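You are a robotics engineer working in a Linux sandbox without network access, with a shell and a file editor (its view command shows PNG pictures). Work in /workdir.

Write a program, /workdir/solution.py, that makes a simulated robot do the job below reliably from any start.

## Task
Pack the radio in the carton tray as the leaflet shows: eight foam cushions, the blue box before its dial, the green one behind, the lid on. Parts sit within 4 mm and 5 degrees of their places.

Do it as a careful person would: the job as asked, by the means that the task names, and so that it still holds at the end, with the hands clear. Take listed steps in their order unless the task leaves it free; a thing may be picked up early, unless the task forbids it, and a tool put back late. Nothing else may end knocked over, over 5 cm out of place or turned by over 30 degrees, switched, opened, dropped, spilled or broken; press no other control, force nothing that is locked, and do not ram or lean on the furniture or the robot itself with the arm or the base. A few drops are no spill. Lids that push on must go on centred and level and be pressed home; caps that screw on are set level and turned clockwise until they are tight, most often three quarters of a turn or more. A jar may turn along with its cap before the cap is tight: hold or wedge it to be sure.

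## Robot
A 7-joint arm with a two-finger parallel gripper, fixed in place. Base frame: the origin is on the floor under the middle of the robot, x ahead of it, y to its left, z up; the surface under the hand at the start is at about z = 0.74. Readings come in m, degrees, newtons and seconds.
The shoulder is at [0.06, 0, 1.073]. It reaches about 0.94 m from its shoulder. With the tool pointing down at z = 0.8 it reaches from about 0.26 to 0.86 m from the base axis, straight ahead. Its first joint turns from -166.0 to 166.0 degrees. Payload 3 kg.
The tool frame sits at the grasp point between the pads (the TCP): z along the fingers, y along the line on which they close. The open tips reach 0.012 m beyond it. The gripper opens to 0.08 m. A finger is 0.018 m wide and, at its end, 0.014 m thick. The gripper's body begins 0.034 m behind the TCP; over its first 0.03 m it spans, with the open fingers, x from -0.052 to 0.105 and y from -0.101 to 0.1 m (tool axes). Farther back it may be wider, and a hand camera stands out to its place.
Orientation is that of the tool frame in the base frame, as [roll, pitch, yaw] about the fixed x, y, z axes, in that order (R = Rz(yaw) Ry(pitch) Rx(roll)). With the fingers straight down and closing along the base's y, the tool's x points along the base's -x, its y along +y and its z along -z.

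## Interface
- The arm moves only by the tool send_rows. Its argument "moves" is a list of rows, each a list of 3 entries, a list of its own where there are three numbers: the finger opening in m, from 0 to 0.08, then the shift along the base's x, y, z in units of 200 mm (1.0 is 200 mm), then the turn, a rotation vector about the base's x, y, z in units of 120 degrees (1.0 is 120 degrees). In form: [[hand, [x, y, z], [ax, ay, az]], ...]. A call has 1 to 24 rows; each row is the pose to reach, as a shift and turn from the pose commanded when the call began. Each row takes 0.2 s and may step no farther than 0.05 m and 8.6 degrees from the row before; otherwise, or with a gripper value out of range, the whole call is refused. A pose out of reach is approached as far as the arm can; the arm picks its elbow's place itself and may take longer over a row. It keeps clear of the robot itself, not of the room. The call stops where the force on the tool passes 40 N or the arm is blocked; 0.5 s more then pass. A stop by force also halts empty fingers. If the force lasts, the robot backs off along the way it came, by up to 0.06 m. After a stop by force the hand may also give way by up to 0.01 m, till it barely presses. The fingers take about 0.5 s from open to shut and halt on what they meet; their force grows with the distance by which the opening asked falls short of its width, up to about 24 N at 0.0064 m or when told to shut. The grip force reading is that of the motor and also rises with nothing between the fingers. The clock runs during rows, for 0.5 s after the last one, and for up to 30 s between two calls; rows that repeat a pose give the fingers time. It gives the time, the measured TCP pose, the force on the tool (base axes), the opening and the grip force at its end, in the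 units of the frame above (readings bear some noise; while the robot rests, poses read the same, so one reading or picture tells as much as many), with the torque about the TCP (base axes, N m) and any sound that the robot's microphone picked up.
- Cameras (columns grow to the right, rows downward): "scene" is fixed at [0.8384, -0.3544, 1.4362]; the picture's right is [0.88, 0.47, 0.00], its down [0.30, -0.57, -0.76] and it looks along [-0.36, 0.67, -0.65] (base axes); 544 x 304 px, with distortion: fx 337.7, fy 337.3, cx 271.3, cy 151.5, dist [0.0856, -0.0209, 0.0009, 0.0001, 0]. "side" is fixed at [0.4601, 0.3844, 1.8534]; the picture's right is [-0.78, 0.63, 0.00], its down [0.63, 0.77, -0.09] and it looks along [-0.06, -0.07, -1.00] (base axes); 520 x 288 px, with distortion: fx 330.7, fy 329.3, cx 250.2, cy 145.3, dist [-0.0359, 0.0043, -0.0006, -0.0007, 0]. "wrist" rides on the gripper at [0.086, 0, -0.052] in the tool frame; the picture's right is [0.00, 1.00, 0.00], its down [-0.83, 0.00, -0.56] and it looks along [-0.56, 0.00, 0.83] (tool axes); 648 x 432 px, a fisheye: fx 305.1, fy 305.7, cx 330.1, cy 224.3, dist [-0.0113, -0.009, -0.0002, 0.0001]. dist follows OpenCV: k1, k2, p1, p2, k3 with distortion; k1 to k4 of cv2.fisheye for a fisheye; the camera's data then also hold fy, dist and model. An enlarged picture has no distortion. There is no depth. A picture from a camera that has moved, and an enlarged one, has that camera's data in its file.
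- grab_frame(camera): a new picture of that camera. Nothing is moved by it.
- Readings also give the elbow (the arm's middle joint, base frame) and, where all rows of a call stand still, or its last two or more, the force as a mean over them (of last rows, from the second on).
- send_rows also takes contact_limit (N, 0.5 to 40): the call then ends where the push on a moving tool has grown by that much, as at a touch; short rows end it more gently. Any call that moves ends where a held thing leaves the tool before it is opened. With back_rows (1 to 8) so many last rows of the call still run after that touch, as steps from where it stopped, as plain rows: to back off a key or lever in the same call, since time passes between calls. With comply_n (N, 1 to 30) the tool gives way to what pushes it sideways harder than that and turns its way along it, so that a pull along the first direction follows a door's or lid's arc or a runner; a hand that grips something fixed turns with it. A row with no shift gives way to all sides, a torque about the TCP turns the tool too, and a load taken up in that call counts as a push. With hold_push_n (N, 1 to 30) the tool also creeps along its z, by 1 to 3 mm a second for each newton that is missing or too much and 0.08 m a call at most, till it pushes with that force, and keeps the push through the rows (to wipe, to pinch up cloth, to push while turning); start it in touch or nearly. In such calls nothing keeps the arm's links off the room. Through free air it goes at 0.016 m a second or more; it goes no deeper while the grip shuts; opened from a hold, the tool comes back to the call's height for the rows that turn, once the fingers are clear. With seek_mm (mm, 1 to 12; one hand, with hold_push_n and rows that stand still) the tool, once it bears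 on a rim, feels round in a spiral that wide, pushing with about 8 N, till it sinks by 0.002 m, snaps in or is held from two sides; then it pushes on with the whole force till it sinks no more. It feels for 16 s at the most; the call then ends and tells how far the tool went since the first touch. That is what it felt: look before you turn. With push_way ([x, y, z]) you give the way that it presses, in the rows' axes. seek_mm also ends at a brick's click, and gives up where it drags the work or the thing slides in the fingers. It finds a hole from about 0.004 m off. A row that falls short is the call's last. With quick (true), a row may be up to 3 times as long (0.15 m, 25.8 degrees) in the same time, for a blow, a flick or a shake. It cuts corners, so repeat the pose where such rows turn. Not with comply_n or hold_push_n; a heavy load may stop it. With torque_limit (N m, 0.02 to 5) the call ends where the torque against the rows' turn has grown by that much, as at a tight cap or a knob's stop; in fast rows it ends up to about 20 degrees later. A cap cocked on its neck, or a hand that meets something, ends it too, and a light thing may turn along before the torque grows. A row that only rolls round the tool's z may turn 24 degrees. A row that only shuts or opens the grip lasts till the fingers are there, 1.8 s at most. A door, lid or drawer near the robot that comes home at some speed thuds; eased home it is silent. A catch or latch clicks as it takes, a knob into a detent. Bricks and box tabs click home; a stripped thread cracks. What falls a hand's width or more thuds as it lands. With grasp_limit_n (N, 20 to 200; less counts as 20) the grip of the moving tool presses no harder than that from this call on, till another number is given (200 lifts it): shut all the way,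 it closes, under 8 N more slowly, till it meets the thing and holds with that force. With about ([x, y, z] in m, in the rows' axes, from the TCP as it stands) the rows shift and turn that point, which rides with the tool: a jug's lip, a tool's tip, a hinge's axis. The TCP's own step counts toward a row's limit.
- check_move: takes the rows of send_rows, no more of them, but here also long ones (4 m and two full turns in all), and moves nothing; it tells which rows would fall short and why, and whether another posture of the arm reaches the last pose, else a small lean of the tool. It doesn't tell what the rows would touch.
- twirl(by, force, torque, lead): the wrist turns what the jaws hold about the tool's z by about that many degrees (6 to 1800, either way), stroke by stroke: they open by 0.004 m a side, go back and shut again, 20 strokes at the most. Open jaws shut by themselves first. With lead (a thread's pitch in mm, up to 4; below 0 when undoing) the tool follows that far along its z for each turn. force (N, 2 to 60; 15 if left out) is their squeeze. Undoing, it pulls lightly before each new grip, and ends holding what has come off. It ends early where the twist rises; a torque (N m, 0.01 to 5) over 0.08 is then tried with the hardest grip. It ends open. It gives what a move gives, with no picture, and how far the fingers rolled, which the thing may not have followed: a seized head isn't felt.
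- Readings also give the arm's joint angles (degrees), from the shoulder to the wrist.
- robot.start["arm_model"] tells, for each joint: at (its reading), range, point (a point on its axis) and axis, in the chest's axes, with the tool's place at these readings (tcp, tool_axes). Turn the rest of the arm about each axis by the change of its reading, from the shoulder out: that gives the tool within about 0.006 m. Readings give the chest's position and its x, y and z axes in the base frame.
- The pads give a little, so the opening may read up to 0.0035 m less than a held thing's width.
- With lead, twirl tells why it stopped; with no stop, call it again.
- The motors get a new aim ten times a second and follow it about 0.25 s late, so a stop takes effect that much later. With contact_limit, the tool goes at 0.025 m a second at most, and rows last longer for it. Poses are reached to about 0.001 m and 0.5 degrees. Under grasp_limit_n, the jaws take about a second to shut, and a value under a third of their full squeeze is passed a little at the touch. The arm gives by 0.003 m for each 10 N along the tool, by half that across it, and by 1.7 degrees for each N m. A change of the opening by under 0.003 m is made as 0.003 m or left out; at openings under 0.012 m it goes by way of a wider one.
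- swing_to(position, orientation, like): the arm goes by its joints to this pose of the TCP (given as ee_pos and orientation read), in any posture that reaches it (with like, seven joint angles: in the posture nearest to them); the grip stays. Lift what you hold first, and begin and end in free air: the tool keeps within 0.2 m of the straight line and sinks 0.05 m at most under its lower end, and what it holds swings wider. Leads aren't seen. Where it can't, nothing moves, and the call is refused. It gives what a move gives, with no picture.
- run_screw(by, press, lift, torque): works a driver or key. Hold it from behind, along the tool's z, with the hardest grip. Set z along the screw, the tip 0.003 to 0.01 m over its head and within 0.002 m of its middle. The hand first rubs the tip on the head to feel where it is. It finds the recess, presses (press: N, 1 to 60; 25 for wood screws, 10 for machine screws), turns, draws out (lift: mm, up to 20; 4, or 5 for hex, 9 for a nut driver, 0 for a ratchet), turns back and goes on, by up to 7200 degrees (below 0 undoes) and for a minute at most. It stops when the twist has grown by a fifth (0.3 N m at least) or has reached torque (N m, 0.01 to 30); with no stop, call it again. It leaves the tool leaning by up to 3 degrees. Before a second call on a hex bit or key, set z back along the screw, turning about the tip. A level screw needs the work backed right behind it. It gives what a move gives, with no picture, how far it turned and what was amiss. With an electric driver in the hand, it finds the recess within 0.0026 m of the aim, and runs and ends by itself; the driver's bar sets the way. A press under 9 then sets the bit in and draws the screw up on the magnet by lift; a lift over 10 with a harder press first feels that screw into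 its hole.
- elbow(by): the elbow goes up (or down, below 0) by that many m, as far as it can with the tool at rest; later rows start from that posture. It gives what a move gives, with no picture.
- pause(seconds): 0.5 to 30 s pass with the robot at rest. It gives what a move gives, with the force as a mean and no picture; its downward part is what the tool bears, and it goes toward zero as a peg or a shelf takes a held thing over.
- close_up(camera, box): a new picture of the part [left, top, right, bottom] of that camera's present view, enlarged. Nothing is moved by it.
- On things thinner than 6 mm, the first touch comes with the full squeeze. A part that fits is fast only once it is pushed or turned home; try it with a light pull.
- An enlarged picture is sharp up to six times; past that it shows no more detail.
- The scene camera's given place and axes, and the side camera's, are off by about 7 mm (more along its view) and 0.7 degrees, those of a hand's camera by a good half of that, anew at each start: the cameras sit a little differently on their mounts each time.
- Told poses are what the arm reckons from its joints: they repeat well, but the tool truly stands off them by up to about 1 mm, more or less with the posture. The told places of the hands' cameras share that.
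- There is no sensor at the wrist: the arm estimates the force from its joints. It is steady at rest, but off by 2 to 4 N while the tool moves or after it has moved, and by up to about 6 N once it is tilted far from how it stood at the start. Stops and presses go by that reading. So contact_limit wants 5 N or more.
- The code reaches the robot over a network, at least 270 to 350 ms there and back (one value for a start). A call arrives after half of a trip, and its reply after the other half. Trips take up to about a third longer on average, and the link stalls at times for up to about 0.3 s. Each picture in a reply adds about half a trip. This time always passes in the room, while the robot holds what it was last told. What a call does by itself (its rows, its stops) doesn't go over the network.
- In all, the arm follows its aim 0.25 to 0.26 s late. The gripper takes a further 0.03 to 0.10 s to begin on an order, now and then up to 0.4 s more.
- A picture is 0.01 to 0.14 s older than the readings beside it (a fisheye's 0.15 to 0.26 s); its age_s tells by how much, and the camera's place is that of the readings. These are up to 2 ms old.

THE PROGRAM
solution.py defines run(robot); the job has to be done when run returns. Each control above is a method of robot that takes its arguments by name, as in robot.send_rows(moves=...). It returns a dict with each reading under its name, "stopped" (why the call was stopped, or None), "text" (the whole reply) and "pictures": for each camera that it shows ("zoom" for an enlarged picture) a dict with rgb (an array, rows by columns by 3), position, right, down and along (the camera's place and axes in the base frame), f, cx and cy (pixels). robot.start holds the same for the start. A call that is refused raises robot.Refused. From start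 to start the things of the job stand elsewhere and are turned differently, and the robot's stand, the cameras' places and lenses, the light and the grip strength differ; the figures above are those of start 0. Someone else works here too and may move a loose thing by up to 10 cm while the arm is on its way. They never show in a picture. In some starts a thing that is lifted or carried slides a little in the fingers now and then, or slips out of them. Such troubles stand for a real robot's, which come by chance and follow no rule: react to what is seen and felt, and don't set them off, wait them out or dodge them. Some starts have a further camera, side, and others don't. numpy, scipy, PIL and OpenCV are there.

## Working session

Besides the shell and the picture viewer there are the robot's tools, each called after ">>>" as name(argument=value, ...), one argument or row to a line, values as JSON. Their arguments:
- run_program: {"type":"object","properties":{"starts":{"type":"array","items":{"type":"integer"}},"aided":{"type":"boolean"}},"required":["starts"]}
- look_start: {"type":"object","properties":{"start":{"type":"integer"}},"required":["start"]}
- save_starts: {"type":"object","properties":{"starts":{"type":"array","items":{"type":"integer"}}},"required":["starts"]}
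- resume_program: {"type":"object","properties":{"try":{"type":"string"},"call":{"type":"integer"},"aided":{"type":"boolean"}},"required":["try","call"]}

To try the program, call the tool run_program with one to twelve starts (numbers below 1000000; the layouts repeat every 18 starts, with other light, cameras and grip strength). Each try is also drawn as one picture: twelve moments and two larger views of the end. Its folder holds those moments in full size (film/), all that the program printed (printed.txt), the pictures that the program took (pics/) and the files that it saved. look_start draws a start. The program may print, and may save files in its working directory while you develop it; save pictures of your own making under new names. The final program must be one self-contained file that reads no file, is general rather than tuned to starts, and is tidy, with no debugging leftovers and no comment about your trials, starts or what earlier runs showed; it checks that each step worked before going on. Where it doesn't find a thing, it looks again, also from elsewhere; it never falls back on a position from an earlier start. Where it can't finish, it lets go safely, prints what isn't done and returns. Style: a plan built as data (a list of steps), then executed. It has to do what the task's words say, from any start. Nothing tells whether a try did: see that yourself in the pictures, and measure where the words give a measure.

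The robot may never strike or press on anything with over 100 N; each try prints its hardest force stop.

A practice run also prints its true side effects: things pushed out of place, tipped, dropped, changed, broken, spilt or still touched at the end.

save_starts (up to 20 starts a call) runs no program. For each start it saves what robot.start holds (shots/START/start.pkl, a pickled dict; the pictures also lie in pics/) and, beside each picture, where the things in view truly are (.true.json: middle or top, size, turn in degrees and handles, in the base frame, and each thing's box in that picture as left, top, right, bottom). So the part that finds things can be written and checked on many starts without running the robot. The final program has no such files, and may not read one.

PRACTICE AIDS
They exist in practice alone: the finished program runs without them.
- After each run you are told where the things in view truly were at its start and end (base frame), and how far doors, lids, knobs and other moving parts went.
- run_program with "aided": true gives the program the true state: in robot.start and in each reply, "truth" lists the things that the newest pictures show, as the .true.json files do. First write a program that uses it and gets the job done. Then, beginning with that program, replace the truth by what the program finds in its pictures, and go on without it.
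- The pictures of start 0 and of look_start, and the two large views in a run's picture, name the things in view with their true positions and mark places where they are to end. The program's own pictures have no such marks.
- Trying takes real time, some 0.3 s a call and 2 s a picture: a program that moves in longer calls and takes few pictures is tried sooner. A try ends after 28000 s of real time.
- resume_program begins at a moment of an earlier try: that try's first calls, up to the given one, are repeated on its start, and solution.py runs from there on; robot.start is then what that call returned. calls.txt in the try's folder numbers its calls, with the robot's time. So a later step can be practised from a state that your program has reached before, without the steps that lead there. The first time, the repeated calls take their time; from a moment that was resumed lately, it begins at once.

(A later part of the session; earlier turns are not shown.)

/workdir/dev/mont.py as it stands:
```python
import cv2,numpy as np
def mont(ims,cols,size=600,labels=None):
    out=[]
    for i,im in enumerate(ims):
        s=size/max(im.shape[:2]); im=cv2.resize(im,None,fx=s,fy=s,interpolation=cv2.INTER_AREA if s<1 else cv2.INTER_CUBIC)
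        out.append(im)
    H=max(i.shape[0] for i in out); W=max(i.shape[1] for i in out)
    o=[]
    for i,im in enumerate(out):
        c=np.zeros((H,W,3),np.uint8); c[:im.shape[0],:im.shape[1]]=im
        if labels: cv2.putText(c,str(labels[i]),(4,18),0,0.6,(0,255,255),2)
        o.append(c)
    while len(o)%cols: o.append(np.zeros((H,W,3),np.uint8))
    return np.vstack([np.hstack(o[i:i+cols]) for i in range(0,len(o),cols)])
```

View /workdir/runs/092_start620101/film.png

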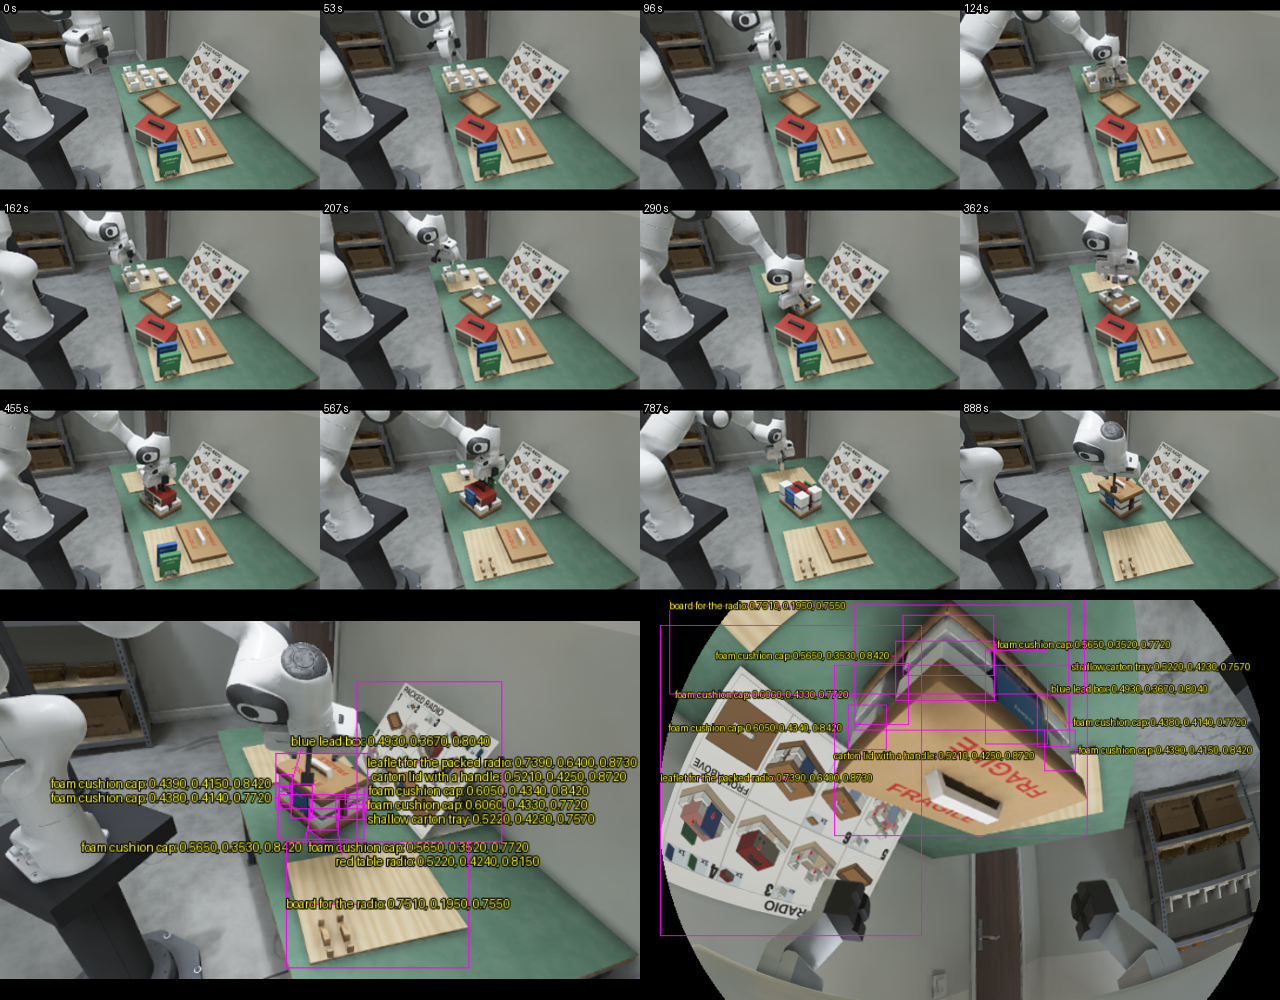

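```bash
cd /workdir; cat > /tmp/pm3.py <<'E'
import sys,glob,os,cv2
sys.path.insert(0,'/workdir/dev')
from mont import mont
def sheet(items,out,cols,size):
    fs=[];ls=[]
    for run,ks in items:
        a=sorted(glob.glob(f'/workdir/runs/{run}/pics/*_wrist.png'))
        fs+=[a[k] for k in ks]; ls+=[run.split('start')[1]+':'+str(k) for k in ks]
    cv2.imwrite(out,mont([cv2.imread(f) for f in fs],cols,size,ls))
sheet([('092_start620101',range(37,57))],'/tmp/l1.png',5,360)
sheet([('092_start620106',range(50,80))],'/tmp/l2.png',6,300)
sheet([('092_start620103',range(57,69)),('092_start620108',range(27,45))],'/tmp/l3.png',6,300)
E
python3 /tmp/pm3.py; sed -n 108,175p runs/092_start620101/calls.txt | tr '\n' ';'
```

```text
108 264.9 s send_rows;109 265.2 s grab_frame;110 269.3 s send_rows;111 269.6 s grab_frame;112 271.1 s send_rows;113 273.9 s send_rows;114 275.4 s send_rows;115 277.0 s send_rows;116 280.2 s send_rows;117 283.4 s send_rows;118 285.7 s send_rows;119 286.0 s grab_frame;120 287.7 s send_rows;121 290.4 s send_rows;122 292.1 s send_rows;123 293.3 s send_rows;124 295.0 s send_rows;125 300.1 s send_rows;126 301.8 s send_rows;127 302.1 s grab_frame;128 307.1 s send_rows;129 307.4 s grab_frame;130 312.7 s send_rows;131 313.1 s grab_frame;132 318.2 s send_rows;133 319.2 s send_rows;134 319.6 s grab_frame;135 323.2 s send_rows;136 323.7 s grab_frame;137 328.6 s send_rows;138 328.9 s grab_frame;139 333.1 s send_rows;140 333.4 s grab_frame;141 334.9 s send_rows;142 337.8 s send_rows;143 339.1 s send_rows;144 340.8 s send_rows;145 342.5 s send_rows;146 343.9 s send_rows;147 344.3 s grab_frame;148 346.1 s send_rows;149 348.8 s send_rows;150 350.5 s send_rows;151 351.8 s send_rows;152 353.4 s send_rows;153 357.1 s send_rows;154 357.5 s grab_frame;155 362.5 s send_rows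;156 362.8 s grab_frame;157 367.6 s send_rows;158 368.0 s grab_frame;159 373.1 s send_rows;160 375.2 s elbow;161 376.3 s send_rows;162 376.6 s grab_frame;163 380.8 s send_rows;164 381.3 s grab_frame;165 386.2 s send_rows;166 386.6 s grab_frame;167 391.2 s send_rows;168 391.7 s grab_frame;169 393.2 s send_rows;170 396.1 s send_rows;171 397.2 s send_rows;172 398.9 s send_rows;173 400.6 s send_rows;174 402.0 s send_rows;175 402.4 s grab_frame;
```

View /tmp/l1.png

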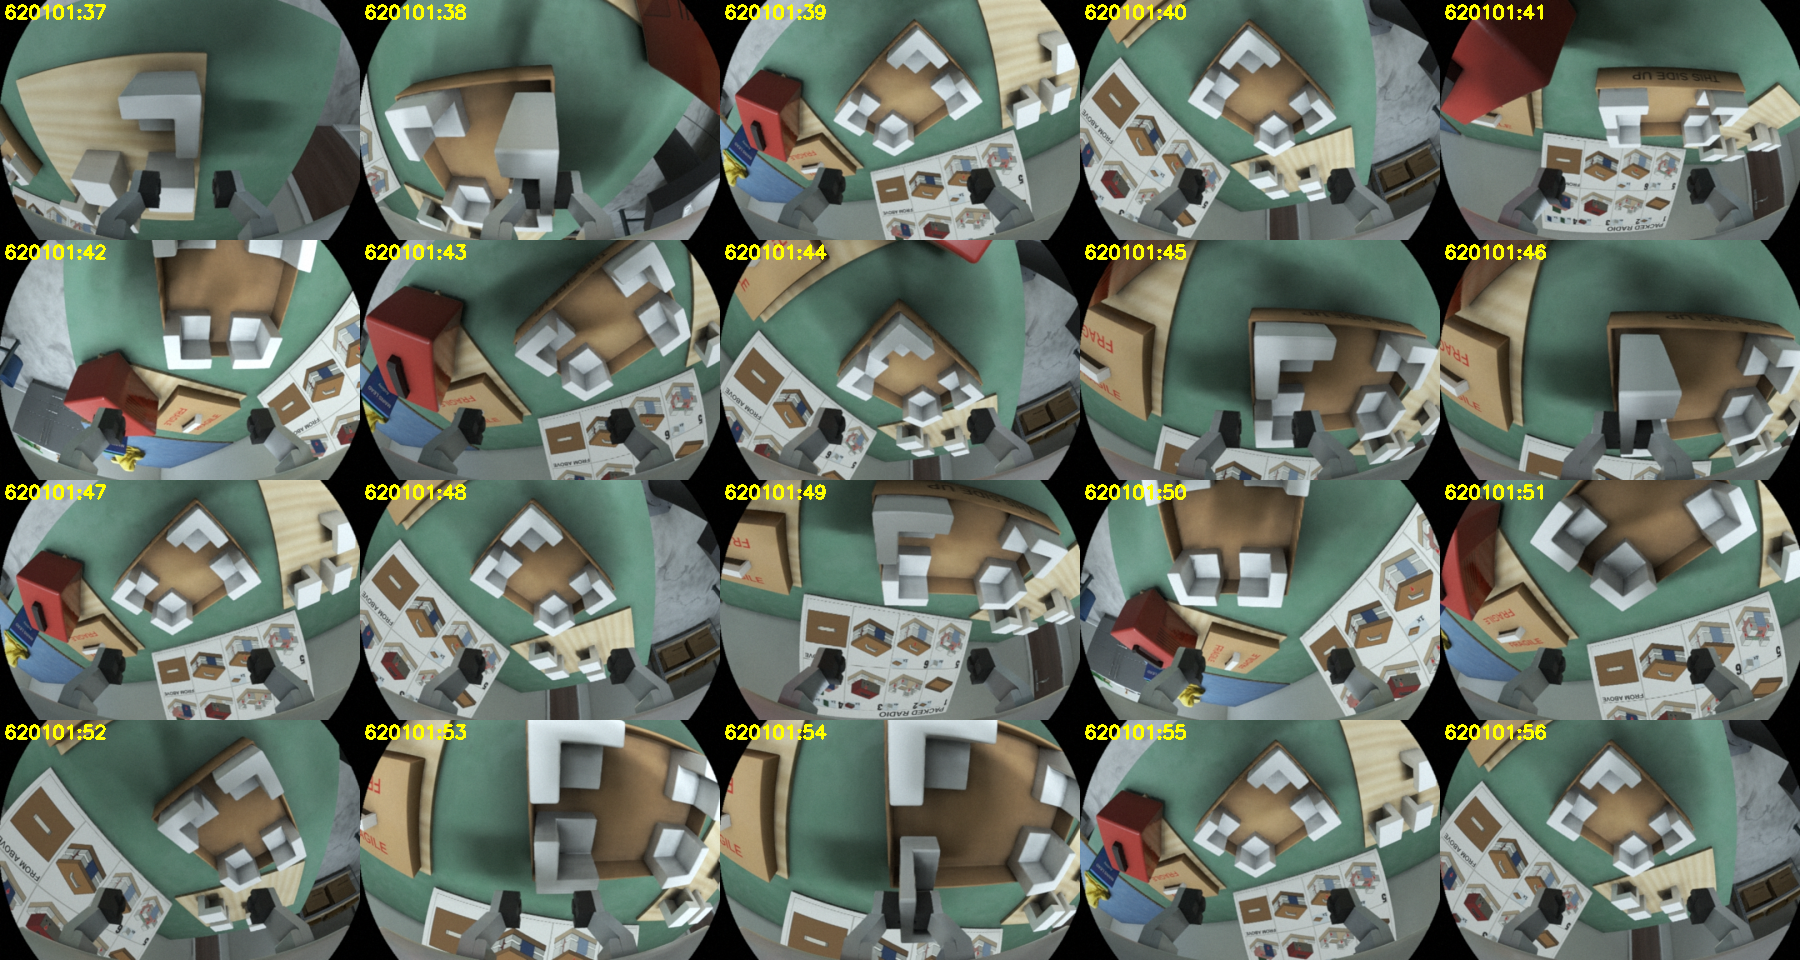

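View /tmp/l2.png

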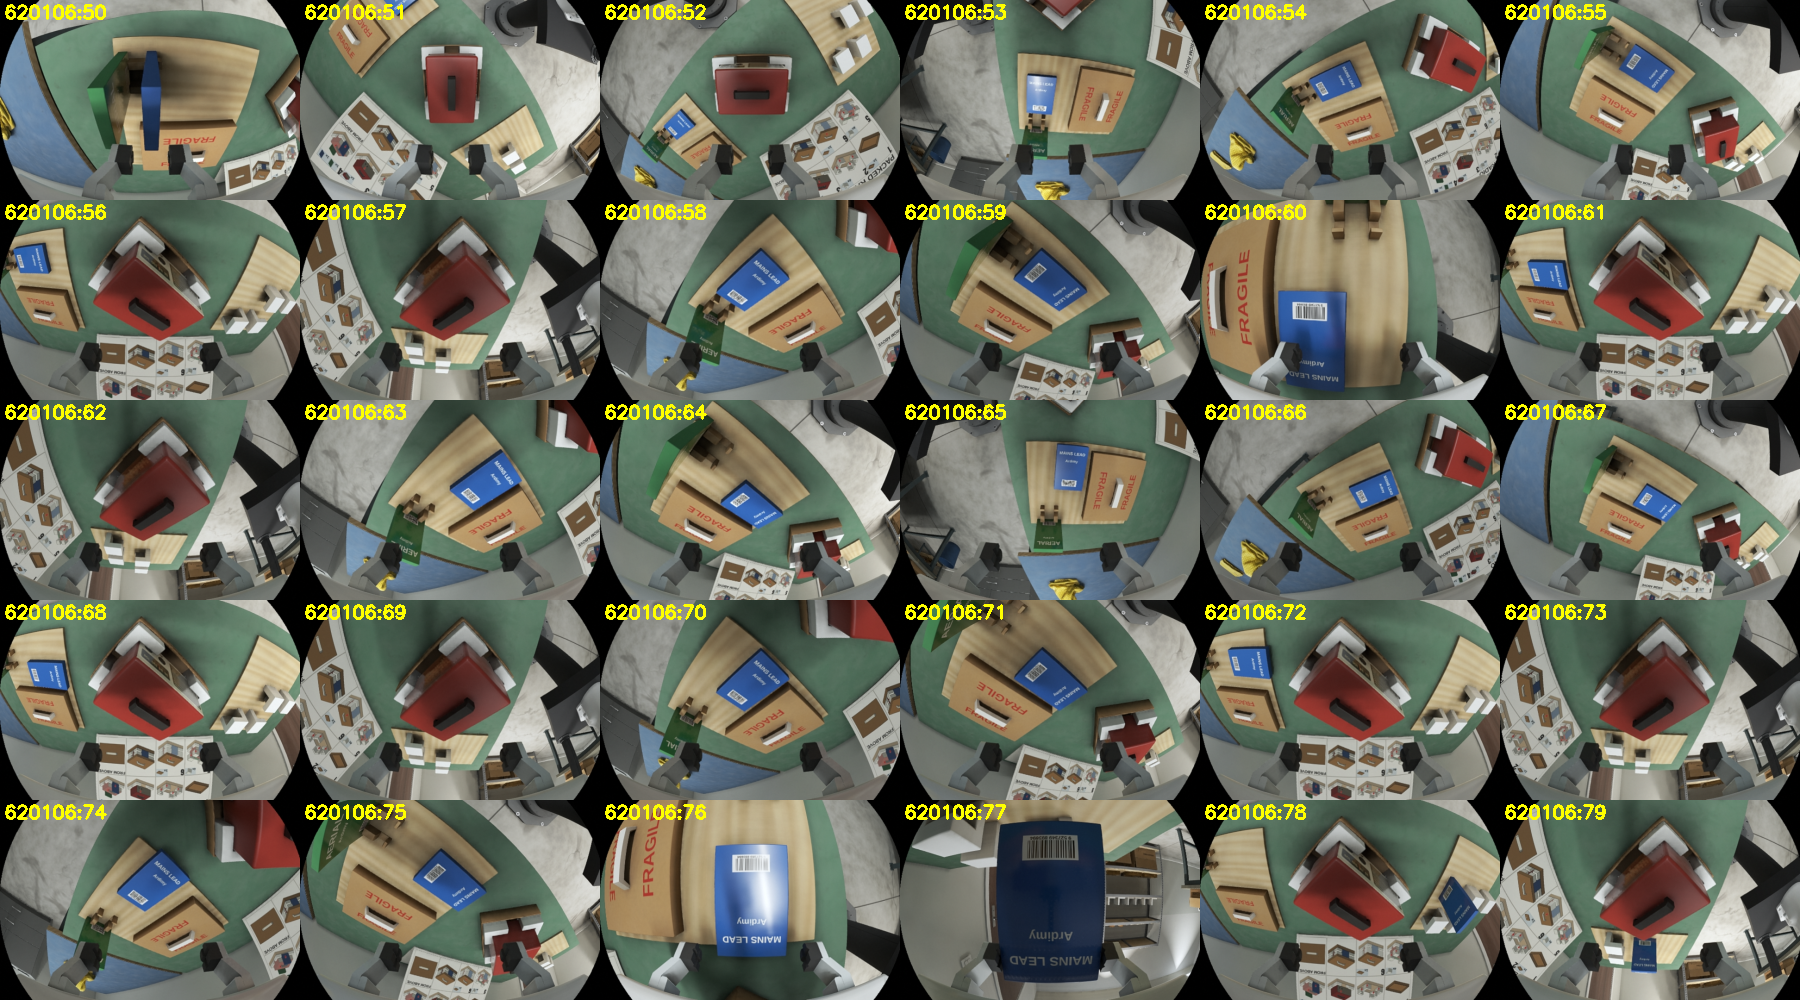

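View /tmp/l3.png

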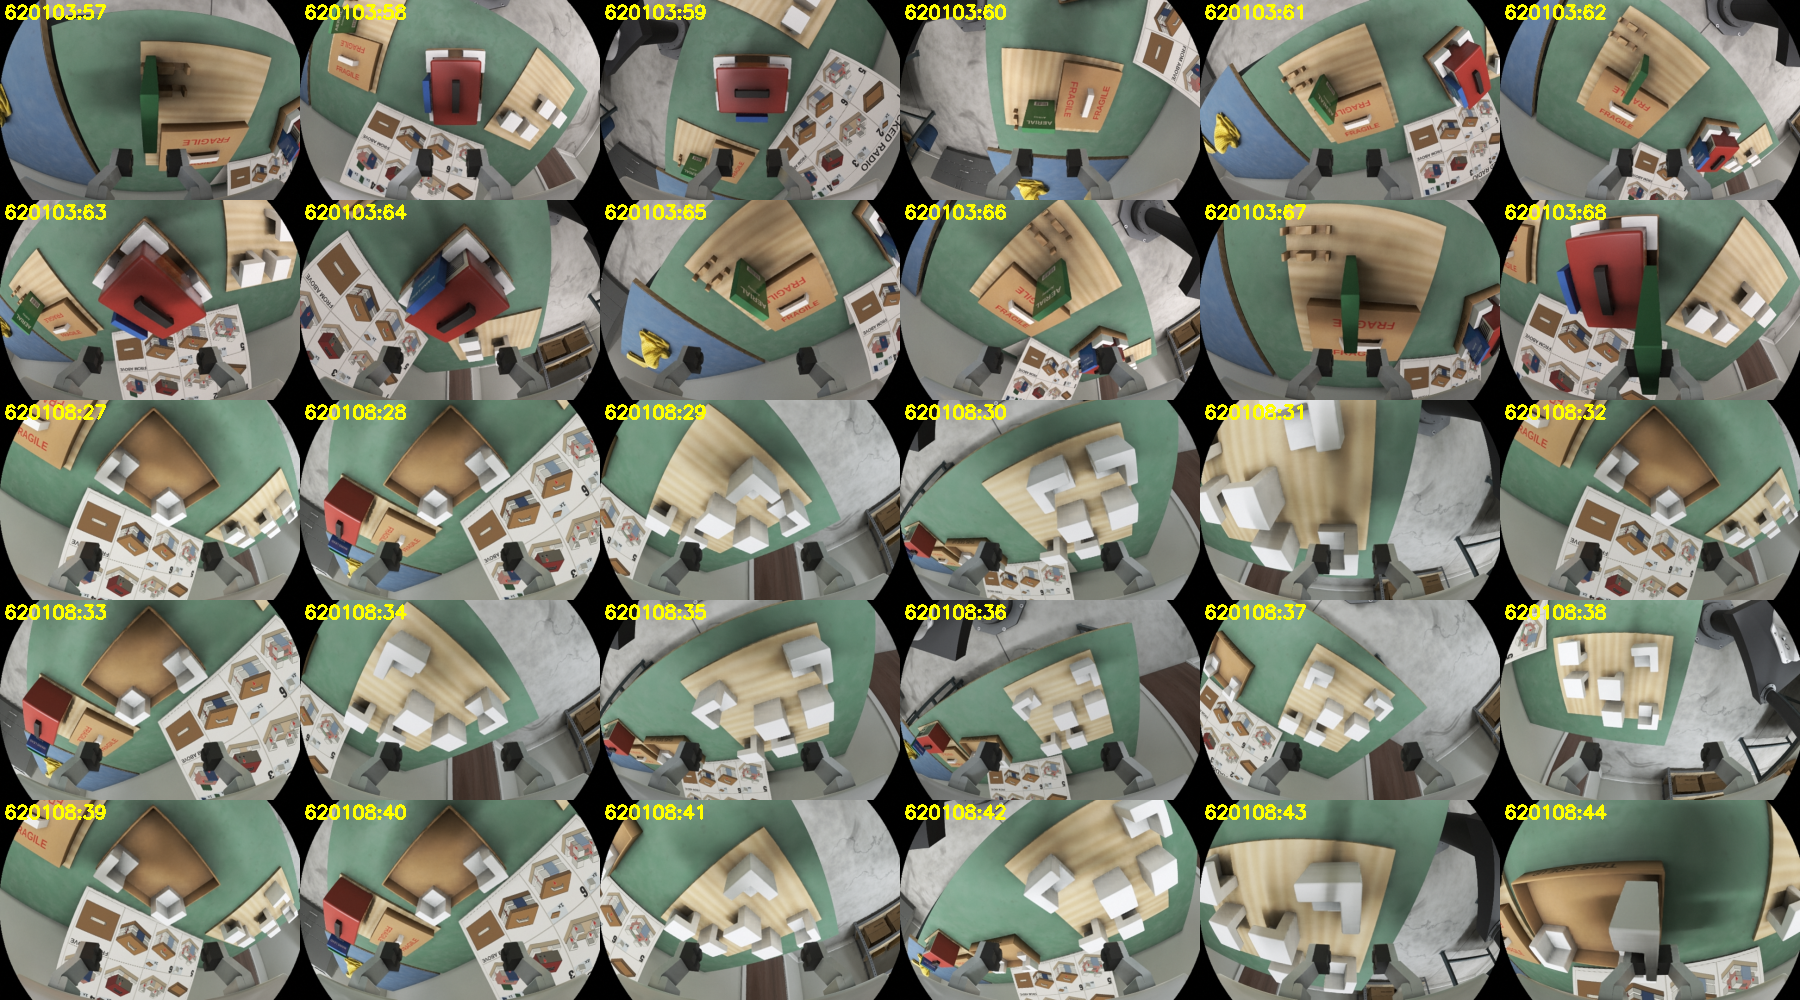

